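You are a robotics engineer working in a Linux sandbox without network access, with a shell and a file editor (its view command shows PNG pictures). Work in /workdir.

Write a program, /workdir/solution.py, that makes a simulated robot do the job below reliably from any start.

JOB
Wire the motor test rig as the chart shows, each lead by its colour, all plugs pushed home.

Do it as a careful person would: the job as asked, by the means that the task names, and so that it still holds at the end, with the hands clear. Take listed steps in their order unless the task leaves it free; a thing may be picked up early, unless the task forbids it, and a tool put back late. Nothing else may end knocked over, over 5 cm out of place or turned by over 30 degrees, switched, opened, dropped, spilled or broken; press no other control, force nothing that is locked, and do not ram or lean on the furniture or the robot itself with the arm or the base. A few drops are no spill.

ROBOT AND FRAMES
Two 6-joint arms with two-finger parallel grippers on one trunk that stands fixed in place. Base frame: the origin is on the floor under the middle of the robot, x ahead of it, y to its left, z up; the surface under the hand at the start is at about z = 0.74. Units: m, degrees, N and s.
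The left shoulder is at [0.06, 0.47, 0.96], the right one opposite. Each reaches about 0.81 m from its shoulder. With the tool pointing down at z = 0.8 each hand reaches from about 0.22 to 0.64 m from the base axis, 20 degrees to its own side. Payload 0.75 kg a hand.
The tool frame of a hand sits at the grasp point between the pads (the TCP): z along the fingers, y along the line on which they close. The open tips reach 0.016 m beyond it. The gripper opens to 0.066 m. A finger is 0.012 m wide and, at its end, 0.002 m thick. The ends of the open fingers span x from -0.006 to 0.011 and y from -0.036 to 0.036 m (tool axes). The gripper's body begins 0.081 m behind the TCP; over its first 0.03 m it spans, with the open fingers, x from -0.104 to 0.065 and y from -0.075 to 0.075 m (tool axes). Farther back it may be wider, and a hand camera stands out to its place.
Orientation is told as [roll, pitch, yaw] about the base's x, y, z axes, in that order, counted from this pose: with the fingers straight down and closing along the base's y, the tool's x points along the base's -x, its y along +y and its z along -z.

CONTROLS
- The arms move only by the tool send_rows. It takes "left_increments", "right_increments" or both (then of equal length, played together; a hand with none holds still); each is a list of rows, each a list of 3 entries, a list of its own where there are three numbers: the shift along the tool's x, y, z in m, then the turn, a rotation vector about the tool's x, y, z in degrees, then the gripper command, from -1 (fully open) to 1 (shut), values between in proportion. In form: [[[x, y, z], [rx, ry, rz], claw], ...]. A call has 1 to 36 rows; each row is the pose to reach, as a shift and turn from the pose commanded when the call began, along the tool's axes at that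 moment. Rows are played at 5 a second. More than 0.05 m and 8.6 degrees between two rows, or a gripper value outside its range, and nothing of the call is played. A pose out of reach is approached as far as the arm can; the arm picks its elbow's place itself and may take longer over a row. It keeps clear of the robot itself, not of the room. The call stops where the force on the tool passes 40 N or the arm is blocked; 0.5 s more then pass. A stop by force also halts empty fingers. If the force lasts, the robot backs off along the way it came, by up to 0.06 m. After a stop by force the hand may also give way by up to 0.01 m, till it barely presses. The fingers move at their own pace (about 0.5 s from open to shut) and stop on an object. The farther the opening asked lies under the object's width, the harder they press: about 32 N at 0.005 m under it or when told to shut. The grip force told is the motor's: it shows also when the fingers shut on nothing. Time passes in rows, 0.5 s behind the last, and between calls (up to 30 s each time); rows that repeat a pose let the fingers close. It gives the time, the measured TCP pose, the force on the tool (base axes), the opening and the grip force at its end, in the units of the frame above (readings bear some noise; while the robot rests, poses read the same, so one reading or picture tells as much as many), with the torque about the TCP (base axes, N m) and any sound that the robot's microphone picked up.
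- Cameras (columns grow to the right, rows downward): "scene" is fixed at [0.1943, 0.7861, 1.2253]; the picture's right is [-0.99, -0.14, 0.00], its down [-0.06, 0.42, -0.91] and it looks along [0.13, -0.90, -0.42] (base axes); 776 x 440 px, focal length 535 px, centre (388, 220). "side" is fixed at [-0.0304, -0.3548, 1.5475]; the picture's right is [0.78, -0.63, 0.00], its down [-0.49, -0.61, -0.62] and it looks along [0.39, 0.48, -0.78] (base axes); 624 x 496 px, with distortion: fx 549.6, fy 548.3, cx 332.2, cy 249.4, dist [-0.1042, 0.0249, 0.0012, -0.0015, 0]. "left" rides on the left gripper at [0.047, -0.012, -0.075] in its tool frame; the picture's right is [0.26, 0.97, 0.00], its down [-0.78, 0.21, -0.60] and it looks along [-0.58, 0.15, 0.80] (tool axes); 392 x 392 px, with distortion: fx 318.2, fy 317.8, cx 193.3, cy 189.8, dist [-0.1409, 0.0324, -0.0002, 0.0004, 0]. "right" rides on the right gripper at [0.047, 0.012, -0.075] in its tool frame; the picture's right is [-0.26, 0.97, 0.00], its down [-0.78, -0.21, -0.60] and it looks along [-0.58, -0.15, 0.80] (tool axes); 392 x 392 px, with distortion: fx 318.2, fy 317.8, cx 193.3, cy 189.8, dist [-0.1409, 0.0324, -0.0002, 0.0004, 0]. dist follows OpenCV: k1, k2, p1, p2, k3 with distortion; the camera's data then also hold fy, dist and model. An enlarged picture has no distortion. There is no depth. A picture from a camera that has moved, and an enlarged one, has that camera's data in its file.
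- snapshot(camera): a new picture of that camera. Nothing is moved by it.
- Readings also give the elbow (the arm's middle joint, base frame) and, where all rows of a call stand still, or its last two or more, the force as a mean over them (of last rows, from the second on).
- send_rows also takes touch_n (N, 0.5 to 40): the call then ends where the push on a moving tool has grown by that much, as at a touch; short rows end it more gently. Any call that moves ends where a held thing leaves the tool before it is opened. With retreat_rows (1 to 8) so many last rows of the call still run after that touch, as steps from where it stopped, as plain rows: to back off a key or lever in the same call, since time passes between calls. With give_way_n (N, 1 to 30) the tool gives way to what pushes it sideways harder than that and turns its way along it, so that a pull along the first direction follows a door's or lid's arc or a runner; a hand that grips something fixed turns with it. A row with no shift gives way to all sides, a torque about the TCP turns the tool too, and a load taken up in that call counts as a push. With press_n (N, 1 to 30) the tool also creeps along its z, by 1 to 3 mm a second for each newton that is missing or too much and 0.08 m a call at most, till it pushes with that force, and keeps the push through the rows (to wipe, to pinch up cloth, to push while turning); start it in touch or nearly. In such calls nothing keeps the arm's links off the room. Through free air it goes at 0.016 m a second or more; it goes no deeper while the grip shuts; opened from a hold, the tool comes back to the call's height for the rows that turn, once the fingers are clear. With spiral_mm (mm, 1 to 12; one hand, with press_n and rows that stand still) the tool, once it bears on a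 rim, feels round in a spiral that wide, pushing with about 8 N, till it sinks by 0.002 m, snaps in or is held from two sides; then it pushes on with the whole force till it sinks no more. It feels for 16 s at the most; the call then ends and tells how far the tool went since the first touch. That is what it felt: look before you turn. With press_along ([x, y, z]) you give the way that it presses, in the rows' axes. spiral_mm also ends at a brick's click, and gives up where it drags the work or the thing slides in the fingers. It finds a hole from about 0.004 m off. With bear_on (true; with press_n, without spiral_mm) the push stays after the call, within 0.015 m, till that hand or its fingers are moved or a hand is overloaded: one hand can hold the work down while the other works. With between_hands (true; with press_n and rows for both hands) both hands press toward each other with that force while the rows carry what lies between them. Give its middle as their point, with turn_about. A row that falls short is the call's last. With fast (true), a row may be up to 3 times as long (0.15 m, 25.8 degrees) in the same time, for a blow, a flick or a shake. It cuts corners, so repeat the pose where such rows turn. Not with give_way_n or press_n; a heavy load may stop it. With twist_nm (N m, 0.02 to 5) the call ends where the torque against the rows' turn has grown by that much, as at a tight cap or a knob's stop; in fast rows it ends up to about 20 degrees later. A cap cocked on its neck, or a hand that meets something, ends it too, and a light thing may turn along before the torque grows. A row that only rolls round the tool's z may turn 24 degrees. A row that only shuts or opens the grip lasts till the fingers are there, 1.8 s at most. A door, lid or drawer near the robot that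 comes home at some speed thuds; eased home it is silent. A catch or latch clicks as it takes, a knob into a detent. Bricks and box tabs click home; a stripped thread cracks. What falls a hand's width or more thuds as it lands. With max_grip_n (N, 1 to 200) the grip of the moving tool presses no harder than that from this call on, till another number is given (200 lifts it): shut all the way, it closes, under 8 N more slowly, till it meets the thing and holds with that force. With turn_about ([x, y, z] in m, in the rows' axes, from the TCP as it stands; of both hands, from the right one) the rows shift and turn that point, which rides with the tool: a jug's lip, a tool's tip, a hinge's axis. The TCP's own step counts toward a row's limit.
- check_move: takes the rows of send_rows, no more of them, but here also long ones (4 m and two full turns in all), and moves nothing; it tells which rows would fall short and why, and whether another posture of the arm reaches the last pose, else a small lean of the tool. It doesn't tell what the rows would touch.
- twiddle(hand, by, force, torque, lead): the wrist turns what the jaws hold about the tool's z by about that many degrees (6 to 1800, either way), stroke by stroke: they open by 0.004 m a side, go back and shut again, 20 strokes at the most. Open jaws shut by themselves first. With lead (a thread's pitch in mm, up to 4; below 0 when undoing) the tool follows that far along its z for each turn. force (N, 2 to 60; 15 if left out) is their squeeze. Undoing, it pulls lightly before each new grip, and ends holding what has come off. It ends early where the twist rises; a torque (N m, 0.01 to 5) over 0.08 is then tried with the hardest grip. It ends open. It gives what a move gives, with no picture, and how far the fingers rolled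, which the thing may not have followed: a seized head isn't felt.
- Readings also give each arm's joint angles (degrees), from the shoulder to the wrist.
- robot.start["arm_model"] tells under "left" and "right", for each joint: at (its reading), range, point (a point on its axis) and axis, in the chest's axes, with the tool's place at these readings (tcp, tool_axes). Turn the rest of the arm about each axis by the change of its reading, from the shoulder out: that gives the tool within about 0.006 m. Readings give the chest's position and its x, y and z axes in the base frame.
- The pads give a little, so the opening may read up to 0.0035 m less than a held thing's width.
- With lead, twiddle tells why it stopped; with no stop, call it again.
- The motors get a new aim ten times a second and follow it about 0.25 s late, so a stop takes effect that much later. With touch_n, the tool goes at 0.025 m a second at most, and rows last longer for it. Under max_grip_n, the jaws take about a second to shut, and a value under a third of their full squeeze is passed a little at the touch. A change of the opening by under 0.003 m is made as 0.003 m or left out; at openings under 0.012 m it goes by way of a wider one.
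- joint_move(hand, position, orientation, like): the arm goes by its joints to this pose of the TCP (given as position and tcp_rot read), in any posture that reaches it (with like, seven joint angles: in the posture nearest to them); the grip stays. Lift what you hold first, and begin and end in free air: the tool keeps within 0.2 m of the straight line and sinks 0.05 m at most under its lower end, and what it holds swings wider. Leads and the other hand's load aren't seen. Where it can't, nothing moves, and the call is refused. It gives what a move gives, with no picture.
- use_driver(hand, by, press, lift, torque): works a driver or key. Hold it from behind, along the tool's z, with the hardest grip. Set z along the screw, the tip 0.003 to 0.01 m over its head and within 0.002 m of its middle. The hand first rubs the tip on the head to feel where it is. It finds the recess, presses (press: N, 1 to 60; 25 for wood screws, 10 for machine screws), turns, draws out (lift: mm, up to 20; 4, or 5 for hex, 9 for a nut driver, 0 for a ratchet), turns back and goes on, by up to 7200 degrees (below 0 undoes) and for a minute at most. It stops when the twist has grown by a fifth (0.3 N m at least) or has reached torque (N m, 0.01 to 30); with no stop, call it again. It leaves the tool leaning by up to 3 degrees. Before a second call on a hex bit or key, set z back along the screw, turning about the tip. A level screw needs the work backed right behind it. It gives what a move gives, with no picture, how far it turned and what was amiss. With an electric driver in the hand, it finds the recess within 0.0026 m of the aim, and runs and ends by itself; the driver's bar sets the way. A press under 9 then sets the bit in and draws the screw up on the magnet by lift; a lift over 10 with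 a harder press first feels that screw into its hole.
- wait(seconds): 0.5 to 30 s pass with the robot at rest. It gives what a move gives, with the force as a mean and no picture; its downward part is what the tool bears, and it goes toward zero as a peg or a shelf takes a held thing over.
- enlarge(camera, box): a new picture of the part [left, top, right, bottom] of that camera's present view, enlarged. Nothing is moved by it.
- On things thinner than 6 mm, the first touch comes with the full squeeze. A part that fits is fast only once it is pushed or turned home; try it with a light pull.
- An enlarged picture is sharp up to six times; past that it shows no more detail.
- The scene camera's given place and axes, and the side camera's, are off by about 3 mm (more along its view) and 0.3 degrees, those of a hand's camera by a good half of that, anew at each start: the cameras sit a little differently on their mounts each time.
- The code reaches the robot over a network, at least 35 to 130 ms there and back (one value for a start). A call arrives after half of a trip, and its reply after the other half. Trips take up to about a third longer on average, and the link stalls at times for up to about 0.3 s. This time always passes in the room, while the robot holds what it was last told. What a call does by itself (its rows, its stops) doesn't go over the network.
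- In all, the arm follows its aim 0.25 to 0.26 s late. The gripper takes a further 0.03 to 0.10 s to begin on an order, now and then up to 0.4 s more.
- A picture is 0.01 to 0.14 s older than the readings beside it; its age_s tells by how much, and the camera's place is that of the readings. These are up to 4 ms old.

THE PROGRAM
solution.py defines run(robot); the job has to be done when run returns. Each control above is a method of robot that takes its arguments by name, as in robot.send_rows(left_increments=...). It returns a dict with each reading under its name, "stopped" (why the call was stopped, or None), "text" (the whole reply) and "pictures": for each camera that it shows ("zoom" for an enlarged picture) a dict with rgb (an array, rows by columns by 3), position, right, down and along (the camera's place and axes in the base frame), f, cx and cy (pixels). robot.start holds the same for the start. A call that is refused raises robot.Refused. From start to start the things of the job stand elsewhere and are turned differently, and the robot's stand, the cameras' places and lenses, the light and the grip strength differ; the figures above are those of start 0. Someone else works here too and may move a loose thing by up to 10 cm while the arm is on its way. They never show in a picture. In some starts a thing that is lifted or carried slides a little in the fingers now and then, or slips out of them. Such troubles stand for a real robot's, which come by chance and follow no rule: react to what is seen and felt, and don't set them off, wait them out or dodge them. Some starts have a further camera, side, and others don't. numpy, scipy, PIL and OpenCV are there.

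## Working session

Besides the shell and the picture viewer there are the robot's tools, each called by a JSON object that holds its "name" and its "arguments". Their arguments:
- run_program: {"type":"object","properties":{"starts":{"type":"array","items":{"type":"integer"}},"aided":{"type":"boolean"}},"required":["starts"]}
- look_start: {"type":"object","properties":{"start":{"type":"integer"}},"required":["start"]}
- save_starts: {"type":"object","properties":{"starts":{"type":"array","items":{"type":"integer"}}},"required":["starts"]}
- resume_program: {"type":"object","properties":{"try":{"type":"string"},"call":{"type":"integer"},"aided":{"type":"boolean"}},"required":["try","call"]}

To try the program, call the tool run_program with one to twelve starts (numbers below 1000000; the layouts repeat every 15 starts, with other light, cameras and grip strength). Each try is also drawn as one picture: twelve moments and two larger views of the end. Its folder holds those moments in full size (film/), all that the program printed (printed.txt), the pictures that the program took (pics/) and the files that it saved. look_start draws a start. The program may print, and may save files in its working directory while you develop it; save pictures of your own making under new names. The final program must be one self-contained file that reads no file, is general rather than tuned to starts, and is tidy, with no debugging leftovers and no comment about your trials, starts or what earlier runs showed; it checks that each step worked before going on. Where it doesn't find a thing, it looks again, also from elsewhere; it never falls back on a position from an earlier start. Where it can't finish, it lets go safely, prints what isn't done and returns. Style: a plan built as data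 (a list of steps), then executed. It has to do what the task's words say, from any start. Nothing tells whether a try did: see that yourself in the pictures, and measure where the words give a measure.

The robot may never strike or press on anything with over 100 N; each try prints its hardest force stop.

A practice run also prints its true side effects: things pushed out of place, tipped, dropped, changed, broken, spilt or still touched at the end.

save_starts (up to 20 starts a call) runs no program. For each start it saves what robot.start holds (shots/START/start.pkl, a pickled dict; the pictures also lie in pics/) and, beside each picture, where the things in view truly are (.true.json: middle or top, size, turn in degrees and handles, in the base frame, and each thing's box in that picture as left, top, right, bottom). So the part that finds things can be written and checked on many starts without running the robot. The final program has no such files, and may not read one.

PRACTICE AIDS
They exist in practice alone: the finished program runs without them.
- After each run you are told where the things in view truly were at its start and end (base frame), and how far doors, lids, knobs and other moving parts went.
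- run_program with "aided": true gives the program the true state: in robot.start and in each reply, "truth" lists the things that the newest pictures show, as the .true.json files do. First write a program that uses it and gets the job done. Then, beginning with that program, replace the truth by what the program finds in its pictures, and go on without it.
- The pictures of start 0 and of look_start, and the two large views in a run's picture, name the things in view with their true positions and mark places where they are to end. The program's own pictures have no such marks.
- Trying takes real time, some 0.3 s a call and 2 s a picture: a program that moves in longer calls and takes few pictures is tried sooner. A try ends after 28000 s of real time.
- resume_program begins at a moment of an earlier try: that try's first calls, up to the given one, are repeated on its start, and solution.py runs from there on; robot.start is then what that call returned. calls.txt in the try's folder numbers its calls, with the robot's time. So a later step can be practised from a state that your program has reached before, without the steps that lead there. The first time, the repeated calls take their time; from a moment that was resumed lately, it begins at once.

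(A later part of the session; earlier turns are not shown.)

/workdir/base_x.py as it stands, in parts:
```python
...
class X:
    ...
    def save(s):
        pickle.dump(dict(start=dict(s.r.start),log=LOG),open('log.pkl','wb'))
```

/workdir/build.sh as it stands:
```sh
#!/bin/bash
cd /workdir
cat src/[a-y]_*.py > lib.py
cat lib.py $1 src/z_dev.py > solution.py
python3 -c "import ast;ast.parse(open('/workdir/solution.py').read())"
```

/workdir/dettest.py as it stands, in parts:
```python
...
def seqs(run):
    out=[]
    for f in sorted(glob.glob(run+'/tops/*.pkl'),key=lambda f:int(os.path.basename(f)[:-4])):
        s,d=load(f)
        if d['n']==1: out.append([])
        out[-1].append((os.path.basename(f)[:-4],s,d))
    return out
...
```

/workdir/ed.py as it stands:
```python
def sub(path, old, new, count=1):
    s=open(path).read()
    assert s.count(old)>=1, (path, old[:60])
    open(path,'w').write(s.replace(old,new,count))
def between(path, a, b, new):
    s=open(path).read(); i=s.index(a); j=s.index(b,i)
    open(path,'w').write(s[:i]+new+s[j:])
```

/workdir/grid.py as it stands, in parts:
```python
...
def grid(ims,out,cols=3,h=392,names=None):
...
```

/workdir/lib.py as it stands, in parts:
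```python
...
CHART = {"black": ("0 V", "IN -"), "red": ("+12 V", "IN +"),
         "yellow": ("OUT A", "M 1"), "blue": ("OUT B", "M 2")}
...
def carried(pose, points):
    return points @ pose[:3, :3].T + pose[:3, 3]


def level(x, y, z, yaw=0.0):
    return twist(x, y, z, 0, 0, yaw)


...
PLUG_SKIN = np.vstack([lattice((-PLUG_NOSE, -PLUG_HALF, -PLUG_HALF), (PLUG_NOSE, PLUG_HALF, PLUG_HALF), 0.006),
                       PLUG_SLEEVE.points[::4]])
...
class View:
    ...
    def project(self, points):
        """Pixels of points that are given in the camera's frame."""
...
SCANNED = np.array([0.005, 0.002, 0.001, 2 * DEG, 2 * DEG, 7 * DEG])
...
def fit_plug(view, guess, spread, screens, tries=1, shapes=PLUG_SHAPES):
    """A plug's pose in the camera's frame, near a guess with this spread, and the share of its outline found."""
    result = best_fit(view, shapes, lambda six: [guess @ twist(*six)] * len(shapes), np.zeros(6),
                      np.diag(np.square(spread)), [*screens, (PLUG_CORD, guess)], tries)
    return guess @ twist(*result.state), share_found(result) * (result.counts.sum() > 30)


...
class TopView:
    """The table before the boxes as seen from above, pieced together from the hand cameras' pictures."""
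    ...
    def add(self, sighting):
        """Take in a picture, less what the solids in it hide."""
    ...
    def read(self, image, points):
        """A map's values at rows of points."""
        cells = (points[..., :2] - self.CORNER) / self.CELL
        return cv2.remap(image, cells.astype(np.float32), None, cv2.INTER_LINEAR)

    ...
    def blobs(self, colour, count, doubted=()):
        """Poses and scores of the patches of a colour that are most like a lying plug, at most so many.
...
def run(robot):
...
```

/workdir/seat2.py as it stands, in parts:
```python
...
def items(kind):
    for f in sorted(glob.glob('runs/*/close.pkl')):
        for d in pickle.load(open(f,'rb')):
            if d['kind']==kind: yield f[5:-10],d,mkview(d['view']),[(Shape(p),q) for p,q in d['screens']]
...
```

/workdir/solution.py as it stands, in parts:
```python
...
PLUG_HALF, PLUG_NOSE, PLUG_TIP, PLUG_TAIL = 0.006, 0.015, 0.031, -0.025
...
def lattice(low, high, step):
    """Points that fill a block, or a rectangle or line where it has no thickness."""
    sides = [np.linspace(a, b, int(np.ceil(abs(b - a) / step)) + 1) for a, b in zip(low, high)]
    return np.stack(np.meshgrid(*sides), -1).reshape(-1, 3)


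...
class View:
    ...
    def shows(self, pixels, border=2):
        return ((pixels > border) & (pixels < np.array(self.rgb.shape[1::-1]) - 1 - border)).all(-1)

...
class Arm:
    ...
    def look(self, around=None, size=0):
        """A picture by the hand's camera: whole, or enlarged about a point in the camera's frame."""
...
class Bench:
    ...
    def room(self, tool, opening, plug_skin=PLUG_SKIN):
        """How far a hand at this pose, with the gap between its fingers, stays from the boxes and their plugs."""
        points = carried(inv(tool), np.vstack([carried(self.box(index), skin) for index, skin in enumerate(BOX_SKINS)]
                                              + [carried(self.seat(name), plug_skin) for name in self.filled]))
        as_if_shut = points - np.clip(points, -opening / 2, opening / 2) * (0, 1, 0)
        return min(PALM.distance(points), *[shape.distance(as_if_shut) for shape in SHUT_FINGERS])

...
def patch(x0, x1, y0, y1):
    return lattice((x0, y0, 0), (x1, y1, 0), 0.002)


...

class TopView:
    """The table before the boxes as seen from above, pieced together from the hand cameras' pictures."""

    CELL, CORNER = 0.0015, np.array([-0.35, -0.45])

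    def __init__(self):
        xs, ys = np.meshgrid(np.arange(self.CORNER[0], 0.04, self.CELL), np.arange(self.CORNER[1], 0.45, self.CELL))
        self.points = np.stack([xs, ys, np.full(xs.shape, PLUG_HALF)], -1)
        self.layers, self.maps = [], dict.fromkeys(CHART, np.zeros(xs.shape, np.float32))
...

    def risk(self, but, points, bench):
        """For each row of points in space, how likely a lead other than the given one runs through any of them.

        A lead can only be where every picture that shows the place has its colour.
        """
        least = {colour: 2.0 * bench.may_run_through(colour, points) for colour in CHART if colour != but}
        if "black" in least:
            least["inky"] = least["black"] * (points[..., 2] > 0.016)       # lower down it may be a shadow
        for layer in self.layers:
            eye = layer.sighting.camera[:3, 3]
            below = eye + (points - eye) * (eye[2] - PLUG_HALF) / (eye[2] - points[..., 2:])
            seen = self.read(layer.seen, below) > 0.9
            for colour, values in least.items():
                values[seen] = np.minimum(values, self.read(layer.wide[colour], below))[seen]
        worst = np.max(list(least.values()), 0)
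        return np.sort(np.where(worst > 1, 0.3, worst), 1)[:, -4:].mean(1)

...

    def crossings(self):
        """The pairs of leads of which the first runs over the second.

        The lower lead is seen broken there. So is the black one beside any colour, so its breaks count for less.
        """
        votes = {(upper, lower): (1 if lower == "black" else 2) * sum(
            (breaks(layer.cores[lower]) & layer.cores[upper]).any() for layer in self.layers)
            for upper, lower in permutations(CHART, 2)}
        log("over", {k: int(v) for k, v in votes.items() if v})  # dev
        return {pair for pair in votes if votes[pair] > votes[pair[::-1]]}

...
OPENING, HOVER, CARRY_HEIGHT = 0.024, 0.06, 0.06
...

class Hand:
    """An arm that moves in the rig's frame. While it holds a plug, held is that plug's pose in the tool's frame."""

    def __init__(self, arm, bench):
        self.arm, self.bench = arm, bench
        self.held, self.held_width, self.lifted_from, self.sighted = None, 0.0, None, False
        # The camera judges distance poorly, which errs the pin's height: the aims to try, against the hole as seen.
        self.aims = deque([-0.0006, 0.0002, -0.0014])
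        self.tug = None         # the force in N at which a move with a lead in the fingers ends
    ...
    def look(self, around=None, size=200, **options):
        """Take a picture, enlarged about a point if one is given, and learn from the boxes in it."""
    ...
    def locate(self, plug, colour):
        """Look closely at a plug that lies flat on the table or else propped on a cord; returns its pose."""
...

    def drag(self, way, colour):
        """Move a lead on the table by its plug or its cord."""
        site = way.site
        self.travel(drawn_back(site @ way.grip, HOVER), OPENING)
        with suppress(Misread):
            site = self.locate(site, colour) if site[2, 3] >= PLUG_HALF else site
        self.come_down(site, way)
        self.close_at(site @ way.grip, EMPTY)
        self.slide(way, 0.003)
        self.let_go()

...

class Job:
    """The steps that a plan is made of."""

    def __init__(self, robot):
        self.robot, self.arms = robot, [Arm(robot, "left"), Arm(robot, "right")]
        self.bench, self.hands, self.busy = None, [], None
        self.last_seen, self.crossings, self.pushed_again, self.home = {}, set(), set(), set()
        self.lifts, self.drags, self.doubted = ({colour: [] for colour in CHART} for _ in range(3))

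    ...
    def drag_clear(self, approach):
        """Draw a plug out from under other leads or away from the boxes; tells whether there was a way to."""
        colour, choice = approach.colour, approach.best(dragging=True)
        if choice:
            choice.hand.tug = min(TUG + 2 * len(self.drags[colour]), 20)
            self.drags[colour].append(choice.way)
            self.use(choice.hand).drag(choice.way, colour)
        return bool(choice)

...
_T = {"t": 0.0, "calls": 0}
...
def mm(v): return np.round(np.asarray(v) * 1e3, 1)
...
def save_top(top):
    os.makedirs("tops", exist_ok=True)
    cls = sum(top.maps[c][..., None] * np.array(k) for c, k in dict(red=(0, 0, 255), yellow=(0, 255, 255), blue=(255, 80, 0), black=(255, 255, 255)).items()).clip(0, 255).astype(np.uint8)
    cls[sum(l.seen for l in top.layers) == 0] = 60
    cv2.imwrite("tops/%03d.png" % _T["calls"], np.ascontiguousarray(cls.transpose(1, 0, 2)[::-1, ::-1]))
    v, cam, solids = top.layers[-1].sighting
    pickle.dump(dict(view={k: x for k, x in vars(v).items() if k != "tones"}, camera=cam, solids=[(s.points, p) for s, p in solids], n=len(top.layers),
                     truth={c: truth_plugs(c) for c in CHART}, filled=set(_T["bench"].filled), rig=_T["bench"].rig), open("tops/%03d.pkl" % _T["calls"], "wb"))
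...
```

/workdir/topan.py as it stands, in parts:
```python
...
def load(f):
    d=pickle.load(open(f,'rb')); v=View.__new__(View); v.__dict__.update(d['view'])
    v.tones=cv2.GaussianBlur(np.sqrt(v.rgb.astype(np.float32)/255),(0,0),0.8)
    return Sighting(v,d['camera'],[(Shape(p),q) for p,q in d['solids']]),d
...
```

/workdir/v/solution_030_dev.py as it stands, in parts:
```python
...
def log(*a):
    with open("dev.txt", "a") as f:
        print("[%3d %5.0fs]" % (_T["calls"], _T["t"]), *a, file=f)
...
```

View /workdir/v/a.png

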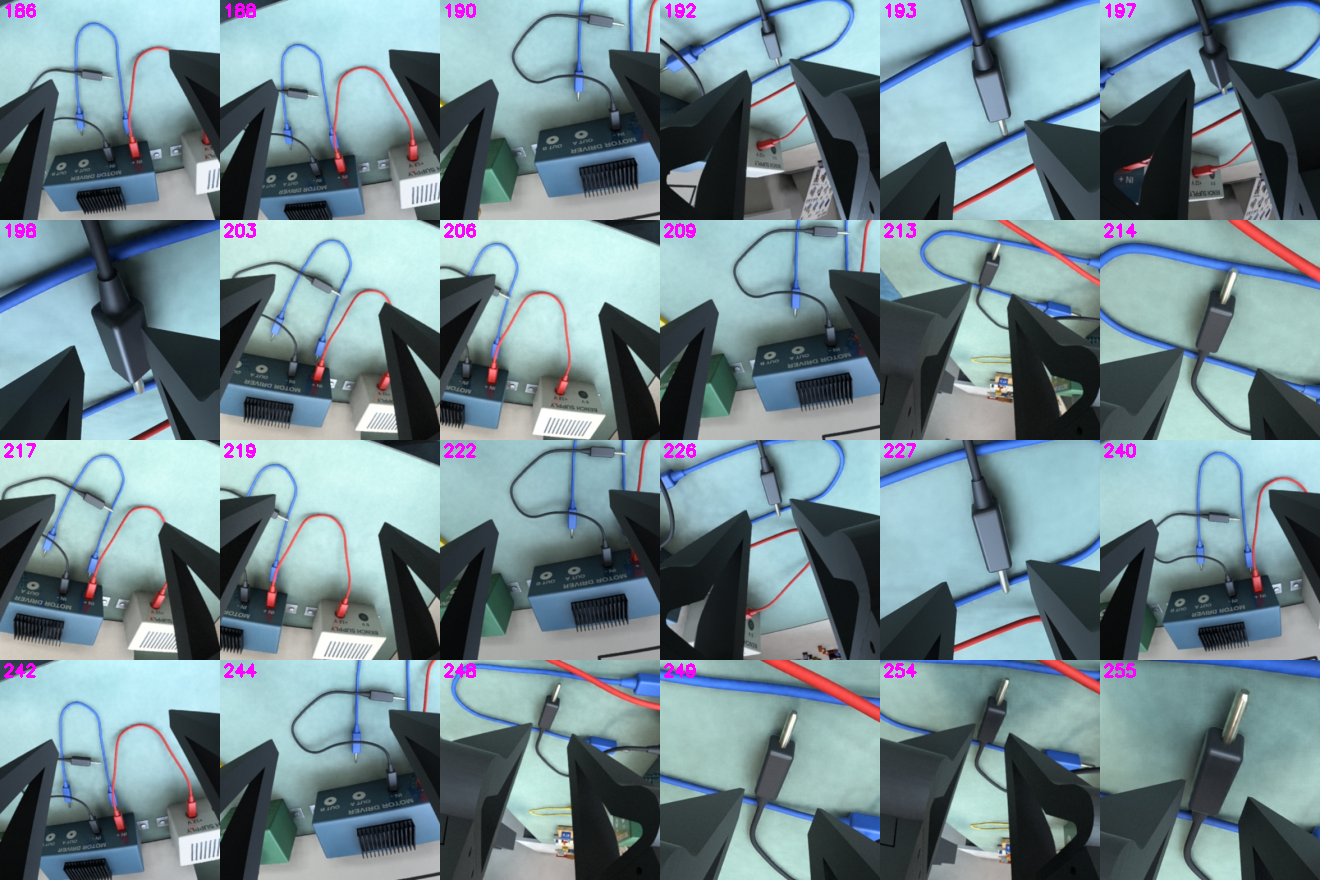

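```bash
cd /workdir && python3 - <<'EOF'
import pickle,numpy as np
L=pickle.load(open('runs/031_start166/log.pkl','rb'))['log']
for i in range(279,285):
    n,k,o=L[i]
    print(i+1,n,{a:o[a] for a in o if a.startswith('left_') or a in('stopped','time')})
    if i==282:
        for r in k['left_increments']: print(np.round(r[0],3),np.round(r[1],1),round(r[2],2))
EOF
grep -c "arm was blocked" runs/02[5-9]*/dev.txt runs/03*/dev.txt | grep -v ":0"; cat dettest.py | head -50; cat chtest.py
```

```text
280 send_rows {'stopped': None, 'time': 423.7, 'left_position': [0.3249, 0.2614, 0.7573], 'left_tcp_rot': [0.5, -8.7, -36.5], 'left_contact_force': [1.0, -0.8, -0.7], 'left_ft_torque': [-0.07, -0.05, -0.01], 'left_width': 0.0021, 'left_grasp_force': 26.2, 'left_joint angles': [38.7, 21.1, 0.0, 130.3, -2.3, 20.0, 4.3], 'left_elbow': [0.1879, 0.3679, 1.2178]}
281 send_rows {'stopped': None, 'time': 425.1, 'left_position': [0.3237, 0.2614, 0.7572], 'left_tcp_rot': [0.3, -8.4, -36.2], 'left_contact_force': [0.5, 0.2, -0.4], 'left_mean force': [0.67, 0.01, -0.02], 'left_ft_torque': [-0.05, -0.07, 0.04], 'left_width': 0.0239, 'left_grasp_force': 0.1, 'left_joint angles': [38.7, 21.1, 0.0, 130.3, -1.9, 20.2, 4.2], 'left_elbow': [0.1879, 0.3679, 1.2178]}
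282 send_rows {'stopped': None, 'time': 426.9, 'left_position': [0.3174, 0.2658, 0.8204], 'left_tcp_rot': [0.2, -9.6, -36.1], 'left_contact_force': [3.7, -1.3, -1.9], 'left_ft_torque': [0.01, -0.09, 0.07], 'left_width': 0.0239, 'left_grasp_force': 0.1, 'left_joint angles': [38.9, 8.6, 0.0, 131.6, -1.4, 30.3, 3.9], 'left_elbow': [0.141, 0.4051, 1.248]}
283 send_rows {'stopped': 'stopped in row 15 (left hand): the arm was blocked; the commanded pose is now the measured one', 'time': 430.6, 'left_position': [0.3338, 0.2489, 0.8932], 'left_tcp_rot': [5.9, 9.4, 5.6], 'left_contact_force': [1.1, -0.4, 0.0], 'left_ft_torque': [0.02, 0.04, 0.02], 'left_width': 0.0655, 'left_grasp_force': 0.1, 'left_joint angles': [37.7, 13.7, 0.0, 105.9, 2.3, 71.4, 41.9], 'left_elbow': [0.162, 0.3912, 1.2369]}
[-0.003  0.002 -0.005] [-0.1 -0.1 -0.3] -1.0
[-0.006 -0.004 -0.012] [-0.   1.7 -3.3] -1.0
[-0.009 -0.01  -0.018] [ 0.   3.5 -6.3] -1.0
[-0.012 -0.016 -0.025] [ 0.1  5.3 -9.3] -1.0
[-0.015 -0.022 -0.031] [  0.2   7.  -12.3] -1.0
[-0.018 -0.028 -0.038] [  0.3   8.8 -15.3] -1.0
[-0.021 -0.034 -0.044] [  0.4  10.6 -18.2] -1.0
[-0.024 -0.04  -0.051] [  0.4  12.4 -21.2] -1.0
[-0.027 -0.046 -0.057] [  0.5  14.1 -24.2] -1.0
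[-0.03  -0.051 -0.064] [  0.6  15.9 -27.1] -1.0
[-0.033 -0.057 -0.07 ] [  0.7  17.7 -30.1] -1.0
[-0.036 -0.063 -0.077] [  0.7  19.5 -33. ] -1.0
[-0.039 -0.069 -0.083] [  0.8  21.2 -36. ] -1.0
[-0.037 -0.071 -0.085] [  1.   21.4 -35.6] -1.0
[-0.037 -0.071 -0.085] [  1.   21.4 -35.6] -1.0
284 send_rows {'stopped': None, 'time': 432.8, 'left_position': [0.2408, 0.3818, 0.9691], 'left_tcp_rot': [-0.3, -5.5, 0.1], 'left_contact_force': [1.8, -1.0, 0.5], 'left_ft_torque': [-0.04, -0.05, 0.03], 'left_width': 0.0655, 'left_grasp_force': 0.1, 'left_joint angles': [28.3, -31.4, 0.0, 136.7, -2.5, 69.8, 29.2], 'left_elbow': [-0.0332, 0.52, 1.2468]}
285 send_rows {'stopped': None, 'time': 435.5, 'left_position': [0.2918, 0.2009, 0.91], 'left_tcp_rot': [0.5, 12.4, -0.6], 'left_contact_force': [-1.5, 1.9, 0.4], 'left_ft_torque': [-0.01, -0.03, -0.04], 'left_width': 0.0655, 'left_grasp_force': 0.0, 'left_joint angles': [44.6, 11.6, 0.0, 105.5, 8.6, 72.4, 40.6], 'left_elbow': [0.1448, 0.3859, 1.242]}
runs/026_start122/dev.txt:1
runs/026_start128/dev.txt:1
runs/027_start143/dev.txt:1
runs/031_start166/dev.txt:1
"""offline test of TopView.blobs / plugs on saved scans"""
from topan import *
import os,time,builtins
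def seqs(run):
    out=[]
    for f in sorted(glob.glob(run+'/tops/*.pkl'),key=lambda f:int(os.path.basename(f)[:-4])):
        s,d=load(f)
        if d['n']==1: out.append([])
        out[-1].append((os.path.basename(f)[:-4],s,d))
    return out
def loose(d,c): return [level(0,0,0)@p for p in d['truth'][c] if p[2,3]<.025]
def picture(top):
    cls = sum(top.maps[c][..., None] * np.array(k) for c, k in dict(red=(0, 0, 255), yellow=(0, 255, 255), blue=(255, 80, 0), black=(255, 255, 255)).items()).clip(0, 255).astype(np.uint8)
    cls[sum(l.seen for l in top.layers) == 0] = 60
    return np.ascontiguousarray(cls.transpose(1, 0, 2)[::-1, ::-1])
if __name__=='__main__':
  T,F=[],[]
  for run in sys.argv[1:]:
    for q,seq in enumerate(seqs(run)):
        top=TopView()
        for k,(name,s,d) in enumerate(seq[:6]):
            top.add(s)
            if k not in (0,min(len(seq),6)-1): continue
            if q==0 and k==5:
                builtins.log=print; top.crossings(); builtins.log=lambda *a:None
            for c in CHART:
                if set(CHART[c])<=d['filled']: continue
                truth=[p for _,_,dd in seq for p in loose(dd,c)]
                for b,sc in top.plugs(c,3):
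                    g=min((gap(t,b) for t in truth),key=lambda g:norm(g[:2]),default=np.ones(6))
                    (T if norm(g[:2])<.014 else F).append((sc,run[-7:],name,k,c,np.round(b[:2,3]*1e3),np.round(g[:2]*1e3),round((g[5]/DEG+90)%180-90)))
  T.sort(key=lambda t:t[0]);F.sort(key=lambda t:-t[0])
  print(len(T),len(F),np.percentile([t[0] for t in T],[5,10,25,50,75]), 'yaw err',np.percentile([abs(t[-1]) for t in T],[50,90,100]))
  for t in T[:16]: print('T %.2f'%t[0],*t[1:])
  for t in F[:14]: print('F %.2f'%t[0],*t[1:])
"""chtest.py run call colour : offline choices on the scans that end at that call; draws them"""
from dettest import *
import lib
builtins.mm=lambda v:np.round(np.asarray(v)*1e3,1)
class R:
    def __init__(s,run): s.start=pickle.load(open(run+'/log.pkl','rb'))['start']
def setup(run,d):
    r=R(run); arms=[Arm(r,'left'),Arm(r,'right')]; rig=d['rig']
    b=Bench(arms,(rig[0,3],rig[1,3],yaw_of(rig))); b.filled=set(d['filled'])
    return [Hand(a,b) for a in arms]
def draw(top,plug,chs):
    im=cv2.resize(picture(top),None,fx=3,fy=3,interpolation=cv2.INTER_NEAREST); H,W=im.shape[:2]
    P=lambda p:(int(W-3*((p[1]-top.CORNER[1])/top.CELL+.5)),int(H-3*((p[0]-top.CORNER[0])/top.CELL+.5)))
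    for ch,col in zip(chs,((0,255,0),(255,0,255))):
        if ch:
            w=ch.way; tool=w.site@w.grip; t=carried(tool,FINGER_TIP)
            cv2.line(im,P(t+tool[:3,1]*.012),P(t-tool[:3,1]*.012),col,2); cv2.line(im,P(t),P(t-tool[:3,2]*.035),col,1)
            cv2.circle(im,P(t[:2]+w.landing),4,col,1); cv2.arrowedLine(im,P(t[:2]+w.landing),P(t[:2]+w.leaving),col,1,tipLength=.1)
    u,v=P(plug[:3,3]); im=np.pad(im,((300,300),(300,300),(0,0)))
    return im[v+300-190:v+300+260,u+300-250:u+300+250].copy()
ims=[];names=[]
for arg in sys.argv[1:]:
    run,call,c=arg.split(':'); run='runs/'+run
    seq=[q for q in seqs(run) if any(int(n)==int(call) for n,_,_ in q)][0]
    top=TopView()
    for n,s,d in seq: top.add(s)
    hands=setup(run,d); names_=[n for n in CHART[c] if n not in d['filled']]
    for plug,sc in top.plugs(c,len(names_)):
        a=Approach(hands,top,c,plug,[]); builtins.log=lambda *x:print(arg,*x) if x[0]=='choose' else None
        t=time.time(); l=a.best(); t1=time.time(); g=a.best(dragging=True); print('   %.1fs %.1fs'%(t1-t,time.time()-t1),'score %.2f'%sc,np.round([s for _,s in top.cord(c,plug)],1))
        ims.append(draw(top,plug,(l,g))); names.append(arg)
grid(ims,'v/a.png',4,380,names)
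```

```bash
cd /workdir && nproc && cat > revtest.py <<'EOF'
from dettest import *
from multiprocessing import Pool
def one(run):
    out=[]
    for q,seq in enumerate(seqs(run)):
        if q==0: continue
        top=TopView(); name,s,d=seq[0]; top.add(s)
        view,camera,solids=s
        for c in CHART:
            n=len(set(CHART[c])-d['filled'])
            if not n: continue
            for blob,score in top.blobs(c,n):
                if score<0.6 or top.read(top.layers[0].seen, carried(blob, PLUG_SKIN)[None]).mean()<0.7: continue
                pose,share=fit_plug(view,inv(camera)@blob,SCANNED,solids,tries=6)
                p2,other=fit_plug(view,pose@level(0,0,0,np.pi),SCANNED,solids,tries=3)
                im=None
                if other>share-0.02 and other>0.6:
                    u,v=view.project(pose[:3,3]).astype(int); im=np.pad(view.rgb[...,::-1],((50,50),(50,50),(0,0)))[v:v+100,u:u+100]
                    im=cv2.resize(im,None,fx=2,fy=2,interpolation=cv2.INTER_CUBIC)
                    t=view.project(carried(pose,np.array([.04,0,0]))); cv2.circle(im,(int(2*(t[0]-u+50)),int(2*(t[1]-v+50))),4,(255,0,255),-1)
                out.append((run[-3:],name,c,score,share,other,im))
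    return out
if __name__=='__main__':
    R=sum(Pool(os.cpu_count()).map(one,sys.argv[1:]),[])
    d=np.array([r[4]-r[5] for r in R]); print(len(R),np.percentile(d,[1,5,25,50,75]).round(2))
    B=sorted([r for r in R if r[6] is not None],key=lambda r:r[4]-r[5])
    print(len(B)); B=B[:35]
    grid([r[6] for r in B],'v/a.png',7,180,['%s %.2f %.2f'%(r[0],r[4],r[5]) for r in B])
EOF
OMP_NUM_THREADS=1 timeout 560 python3 revtest.py runs/031_* runs/029_* runs/028_*
```

```text
2
259 [-0.18 -0.07  0.    0.04  0.08]
81
```

View /workdir/v/a.png

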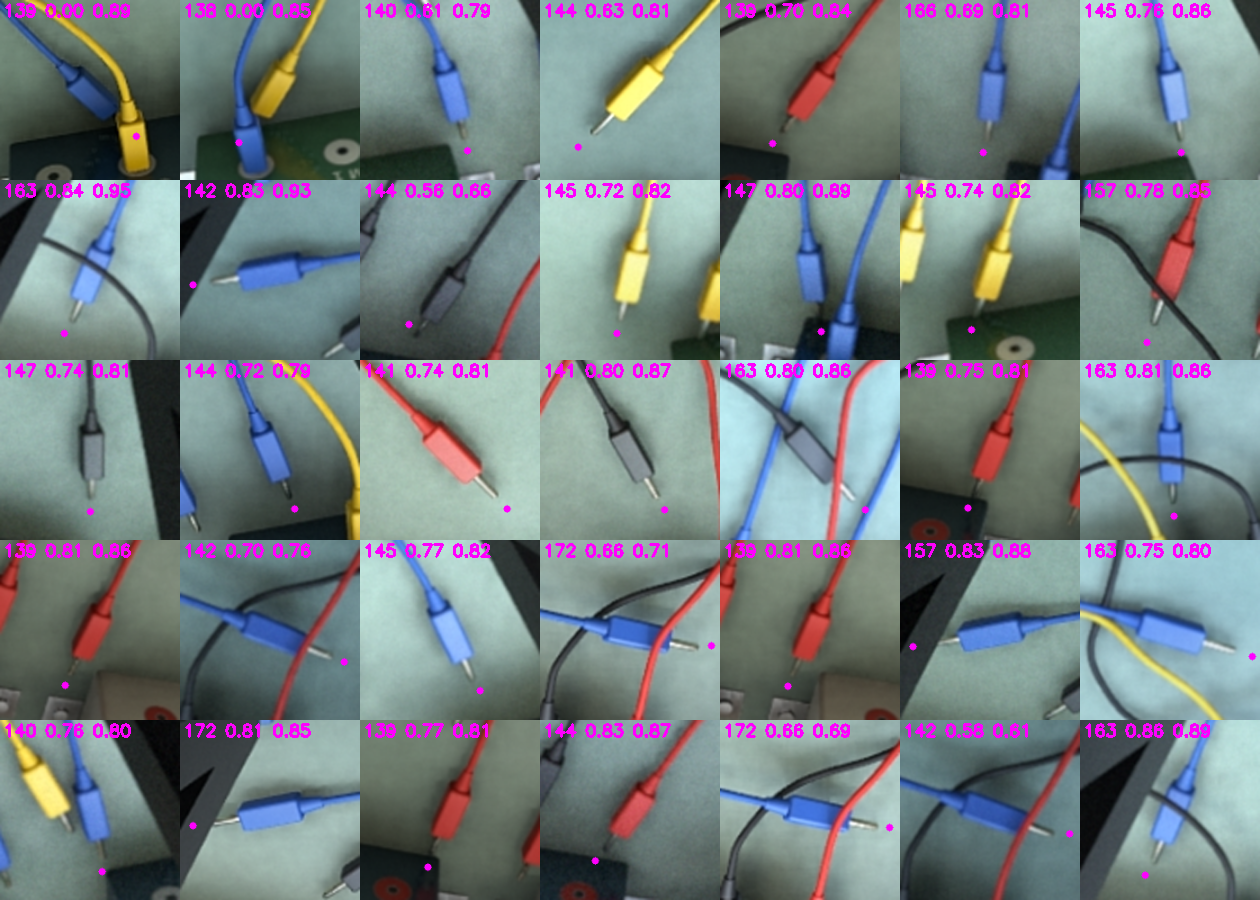

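```bash
cd /workdir && ls src && cat > e9.py <<'EOF'
from ed import *
import glob
def find(s): return [f for f in glob.glob('src/*.py') if s in open(f).read()][0]
t=find('class TopView')
sub(t,'''        for layer in self.layers:
            eye = layer.sighting.camera[:3, 3]
            below = eye + (points - eye) * (eye[2] - PLUG_HALF) / (eye[2] - points[..., 2:])
            seen = self.read(layer.seen, below) > 0.9
            for colour, values in least.items():
''','''        for layer, below, seen in self.shadows(points):
            for colour, values in least.items():
''')
sub(t,'''    def risk(self, but, points, bench):
''','''    def shadows(self, points):
        """For each layer, where on the table rows of points in space seem to lie, and which of them it shows."""
        for layer in self.layers:
            eye = layer.sighting.camera[:3, 3]
            below = eye + (points - eye) * (eye[2] - PLUG_HALF) / (eye[2] - points[..., 2:])
            yield layer, below, self.read(layer.seen, below) > 0.9

    def risk(self, but, points, bench):
''')
sub(t,'''    def crossings(self):
''','''    def cord_near(self, colour, site):
        """Where to grip a cord that seems to lie at a site but may hang in the air: as low as the pictures allow."""
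        shifts = lattice((0, -0.02, 0), (0, 0.02, 0.036), 0.002)
        points = carried(site, shifts[:, None] + patch(-0.008, 0.008, 0, 0))
        votes = sum((seen * (self.read(layer.wide[colour], below) - 0.5)).mean(1)
                    for layer, below, seen in self.shadows(points))
        _, aside, height = shifts[(votes - 8 * norm(shifts, axis=1)).argmax()]
        log("  cord", mm([aside, height]), "votes %.2f at0 %.2f max %.2f" % (votes[(votes - 8 * norm(shifts, axis=1)).argmax()], votes[norm(shifts, axis=1).argmin()], votes.max()), len(self.layers))  # dev
        save_top(self); np.save("tops/%03d_site.npy" % _T["calls"], site)  # dev
        return site @ level(0, aside, max(0, height - 0.004))

    def crossings(self):
''')
h=find('class Hand')
sub(h,'''    def drag(self, way, colour):
''','''    def drag(self, way, colour, top):
''')
sub(h,'''        with suppress(Misread):
            site = self.locate(site, colour) if site[2, 3] >= PLUG_HALF else site
''','''        if site[2, 3] < PLUG_HALF:
            top.add(self.look())
            cord = top.cord_near(colour, site)
            site = cord if self.bench.room(cord @ way.grip, OPENING) > 0.001 else site
        else:
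            with suppress(Misread):
                site = self.locate(site, colour)
''')
sub(find('class Job'),'.drag(choice.way, colour)','.drag(choice.way, colour, approach.top)')
EOF
python3 e9.py && ./build.sh /dev/null && cp solution.py v/solution_032_dev.py && grep -n "def cord_near" -A12 solution.py
```

```text
a_models.py
b_vision.py
c_arm.py
d_bench.py
e_topview.py
f_hand.py
g_job.py
z_dev.py
801:    def cord_near(self, colour, site):
802-        """Where to grip a cord that seems to lie at a site but may hang in the air: as low as the pictures allow."""
803-        shifts = lattice((0, -0.02, 0), (0, 0.02, 0.036), 0.002)
804-        points = carried(site, shifts[:, None] + patch(-0.008, 0.008, 0, 0))
805-        votes = sum((seen * (self.read(layer.wide[colour], below) - 0.5)).mean(1)
806-                    for layer, below, seen in self.shadows(points))
807-        _, aside, height = shifts[(votes - 8 * norm(shifts, axis=1)).argmax()]
808-        log("  cord", mm([aside, height]), "votes %.2f at0 %.2f max %.2f" % (votes[(votes - 8 * norm(shifts, axis=1)).argmax()], votes[norm(shifts, axis=1).argmin()], votes.max()), len(self.layers))  # dev
809-        save_top(self); np.save("tops/%03d_site.npy" % _T["calls"], site)  # dev
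810-        return site @ level(0, aside, max(0, height - 0.004))
811-
812-    def crossings(self):
813-        """The pairs of leads of which the first runs over the second.
```

{"name": "run_program", "arguments": {"starts": [172,157,142,163]}}

```text
start 172: the program ran to its end; ended at 882 s after 535 calls; force stops 0; side effects: none; picture: runs/032_start172/film.png
truly, at the start (base frame, m): black test lead middle [0.327, 0.051, 0.743]; black banana plug middle [0.411, 0.103, 0.746], turned -74.0 degrees; black banana plug middle [0.425, 0.052, 0.746], turned -73.0 degrees; red test lead middle [0.319, 0.209, 0.743]; red banana plug middle [0.417, 0.223, 0.746], turned -98.0 degrees; red banana plug middle [0.41, 0.171, 0.746], turned -98.0 degrees; yellow test lead middle [0.317, -0.251, 0.743]; yellow banana plug middle [0.402, -0.2, 0.746], turned -75.0 degrees; yellow banana plug middle [0.416, -0.25, 0.746], turned -75.0 degrees; blue test lead middle [0.343, 0.013, 0.744]; blue banana plug middle [0.439, -0.016, 0.746], turned -123.0 degrees; blue banana plug middle [0.409, -0.059, 0.746], turned -120.0 degrees
truly, at the end (base frame, m): black test lead middle [0.431, 0.103, 0.76]; black banana plug middle [0.5, 0.217, 0.774], turned -90.0 degrees; black banana plug middle [0.5, 0.014, 0.774], turned -90.0 degrees; red test lead middle [0.409, 0.114, 0.758]; red banana plug middle [0.5, 0.173, 0.774], turned -90.0 degrees; red banana plug middle [0.5, 0.056, 0.774], turned -90.0 degrees; yellow test lead middle [0.415, -0.113, 0.758]; yellow banana plug middle [0.5, -0.034, 0.774], turned -89.0 degrees; yellow banana plug middle [0.5, -0.193, 0.774], turned -90.0 degrees; blue test lead middle [0.416, -0.155, 0.758];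 blue banana plug middle [0.5, -0.076, 0.774], turned -90.0 degrees; blue banana plug middle [0.5, -0.237, 0.774], turned -90.0 degrees; transistor block middle [0.482, -0.498, 0.766], turned -90.0 degrees; block holder middle [0.447, -0.55, 0.748], turned -90.0 degrees
Step connect blue: the fingers closed on too little.
Step connect blue: the fingers closed on too little.
Step connect blue: the fingers closed on too little.

start 157: the program ran to its end; ended at 685 s after 428 calls; force stops 0; side effects: none; picture: runs/032_start157/film.png
truly, at the start (base frame, m): black test lead middle [0.327, 0.051, 0.743]; black banana plug middle [0.411, 0.104, 0.746], turned -74.0 degrees; black banana plug middle [0.425, 0.052, 0.746], turned -73.0 degrees; red test lead middle [0.319, 0.209, 0.743]; red banana plug middle [0.417, 0.223, 0.746], turned -98.0 degrees; red banana plug middle [0.41, 0.171, 0.746], turned -98.0 degrees; yellow test lead middle [0.317, -0.251, 0.743]; yellow banana plug middle [0.402, -0.2, 0.746], turned -75.0 degrees; yellow banana plug middle [0.416, -0.25, 0.746], turned -75.0 degrees; blue test lead middle [0.343, 0.013, 0.744]; blue banana plug middle [0.439, -0.016, 0.746], turned -123.0 degrees; blue banana plug middle [0.409, -0.059, 0.746], turned -120.0 degrees; wiring chart middle [0.705, -0.032, 0.873], turned -92.0 degrees
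truly, at the end (base frame, m): black test lead middle [0.433, 0.102, 0.759]; black banana plug middle [0.5, 0.217, 0.774], turned -90.0 degrees; black banana plug middle [0.5, 0.014, 0.774], turned -90.0 degrees; red test lead middle [0.409, 0.114, 0.758]; red banana plug middle [0.5, 0.173, 0.774], turned -90.0 degrees; red banana plug middle [0.5, 0.056, 0.774], turned -90.0 degrees; yellow test lead middle [0.415, -0.112, 0.758]; yellow banana plug middle [0.5, -0.034, 0.774], turned -90.0 degrees; yellow banana plug middle [0.5, -0.193, 0.774], turned -90.0 degrees; blue test lead middle [0.416, -0.156, 0.76]; blue banana plug middle [0.5, -0.076, 0.774], turned -90.0 degrees; blue banana plug middle [0.5, -0.237, 0.774], turned -90.0 degrees; blue resistor block middle [0.412, -0.498, 0.765], turned -90.0 degrees; capacitor block middle [0.412, -0.55, 0.766], turned -90.0 degrees; transistor block middle [0.482, -0.498, 0.766], turned -90.0 degrees; lamp block middle [0.412, -0.602, 0.768], turned -90.0 degrees

start 142: the program ran to its end; ended at 1712 s after 945 calls; force stops 0; side effects: none; picture: runs/032_start142/film.png
truly, at the start (base frame, m): black test lead middle [0.327, 0.051, 0.743]; black banana plug middle [0.411, 0.104, 0.746], turned -74.0 degrees; black banana plug middle [0.425, 0.052, 0.746], turned -73.0 degrees; red test lead middle [0.319, 0.209, 0.743]; red banana plug middle [0.417, 0.223, 0.746], turned -98.0 degrees; red banana plug middle [0.41, 0.171, 0.746], turned -98.0 degrees; yellow test lead middle [0.317, -0.251, 0.743]; yellow banana plug middle [0.402, -0.2, 0.746], turned -75.0 degrees; yellow banana plug middle [0.416, -0.25, 0.746], turned -75.0 degrees; blue test lead middle [0.343,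 0.013, 0.744]; blue banana plug middle [0.439, -0.016, 0.746], turned -123.0 degrees; blue banana plug middle [0.409, -0.059, 0.746], turned -120.0 degrees; wiring chart middle [0.705, -0.032, 0.873], turned -92.0 degrees
truly, at the end (base frame, m): black test lead middle [0.427, 0.112, 0.756]; black banana plug middle [0.5, 0.217, 0.774], turned -90.0 degrees; black banana plug middle [0.5, 0.014, 0.774], turned -90.0 degrees; red test lead middle [0.41, 0.114, 0.758]; red banana plug middle [0.5, 0.173, 0.774], turned -90.0 degrees; red banana plug middle [0.5, 0.056, 0.774], turned -90.0 degrees; yellow test lead middle [0.415, -0.112, 0.757]; yellow banana plug middle [0.5, -0.034, 0.774], turned -89.0 degrees; yellow banana plug middle [0.5, -0.193, 0.774], turned -90.0 degrees; blue test lead middle [0.431, -0.116, 0.764]; blue banana plug middle [0.44, 0.048, 0.761], turned -3.0 degrees; capacitor block middle [0.412, -0.55, 0.766], turned -90.0 degrees; transistor block middle [0.482, -0.498, 0.766], turned -90.0 degrees; lamp block middle [0.412, -0.602, 0.768], turned -90.0 degrees; block holder middle [0.447, -0.55, 0.748], turned -90.0 degrees; yellow resistor block middle [0.482, -0.602, 0.765], turned -90.0 degrees
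Step connect blue: the fingers closed on too little.
Step connect blue: the fingers closed on too little.
Step connect blue: the fingers closed on too little.
Step connect blue: the fingers closed on too little.
Step connect blue: the fingers closed on too little.
Step connect blue: the fingers closed on too little.
Step connect blue: the fingers closed on too little.
Step connect blue: the fingers closed on too little.
Step connect blue: the fingers closed on too little.
Step connect blue: the right arm does not get there.
Step connect blue: the fingers closed on too little.
Step connect blue: the fingers closed on too little.
Step connect blue: the fingers closed on too little.
Step connect blue: the fingers closed on too little.
Step connect blue: the fingers closed on too little.
Step connect blue: the fingers closed on too little.
Step connect blue: the fingers closed on too little.
Step connect blue: the fingers closed on too little.
Step connect blue: the fingers closed on too little.
Step connect blue: the fingers closed on too little.
Step connect blue: the fingers closed on too little.
Not done: no blue plug is home in OUT B.

start 163: the program ran to its end; ended at 942 s after 539 calls; force stops 0; side effects: none; picture: runs/032_start163/film.png
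truly, at the start (base frame, m): black test lead middle [0.265, 0.052, 0.744]; black banana plug middle [0.358, 0.017, 0.746], turned -125.0 degrees; black banana plug middle [0.326, -0.025, 0.746], turned -125.0 degrees; red test lead middle [0.267, 0.117, 0.744]; red banana plug middle [0.345, 0.181, 0.746], turned -63.0 degrees; red banana plug middle [0.361, 0.133, 0.746], turned -64.0 degrees; yellow test lead middle [0.318, -0.362, 0.743]; yellow banana plug middle [0.384, -0.288, 0.746], turned -57.0 degrees; yellow banana plug middle [0.412, -0.331, 0.746], turned -57.0 degrees; blue test lead middle [0.333, 0.03, 0.743]; blue banana plug middle [0.428, 0.001, 0.746], turned -123.0 degrees; blue banana plug middle [0.4, -0.042, 0.746], turned -123.0 degrees; blue resistor block middle [0.362, -0.548, 0.765], turned -90.0 degrees; transistor block middle [0.432, -0.548, 0.766], turned -90.0 degrees; wiring chart middle [0.646, -0.089, 0.873], turned -89.0 degrees; capacitor block middle [0.362, -0.6, 0.766], turned -90.0 degrees
truly, at the end (base frame, m): black test lead middle [0.374, 0.062, 0.764]; black banana plug middle [0.45, 0.167, 0.774], turned -90.0 degrees; black banana plug middle [0.45, -0.036, 0.774], turned -90.0 degrees; red test lead middle [0.36, 0.063, 0.758]; red banana plug middle [0.45, 0.123, 0.774], turned -90.0 degrees; red banana plug middle [0.45, 0.006, 0.774], turned -90.0 degrees; yellow test lead middle [0.365, -0.167, 0.758]; yellow banana plug middle [0.45, -0.084, 0.774], turned -90.0 degrees; yellow banana plug middle [0.45, -0.243, 0.774], turned -90.0 degrees; blue test lead middle [0.366, -0.209, 0.76]; blue banana plug middle [0.45, -0.126, 0.774], turned -90.0 degrees; blue banana plug middle [0.45, -0.287, 0.774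], turned -90.0 degrees; blue resistor block middle [0.362, -0.548, 0.765], turned -90.0 degrees; capacitor block middle [0.362, -0.6, 0.766], turned -90.0 degrees; transistor block middle [0.432, -0.548, 0.766], turned -90.0 degrees; block holder middle [0.397, -0.6, 0.748], turned -90.0 degrees
Step connect black: the right hand is held up.
```

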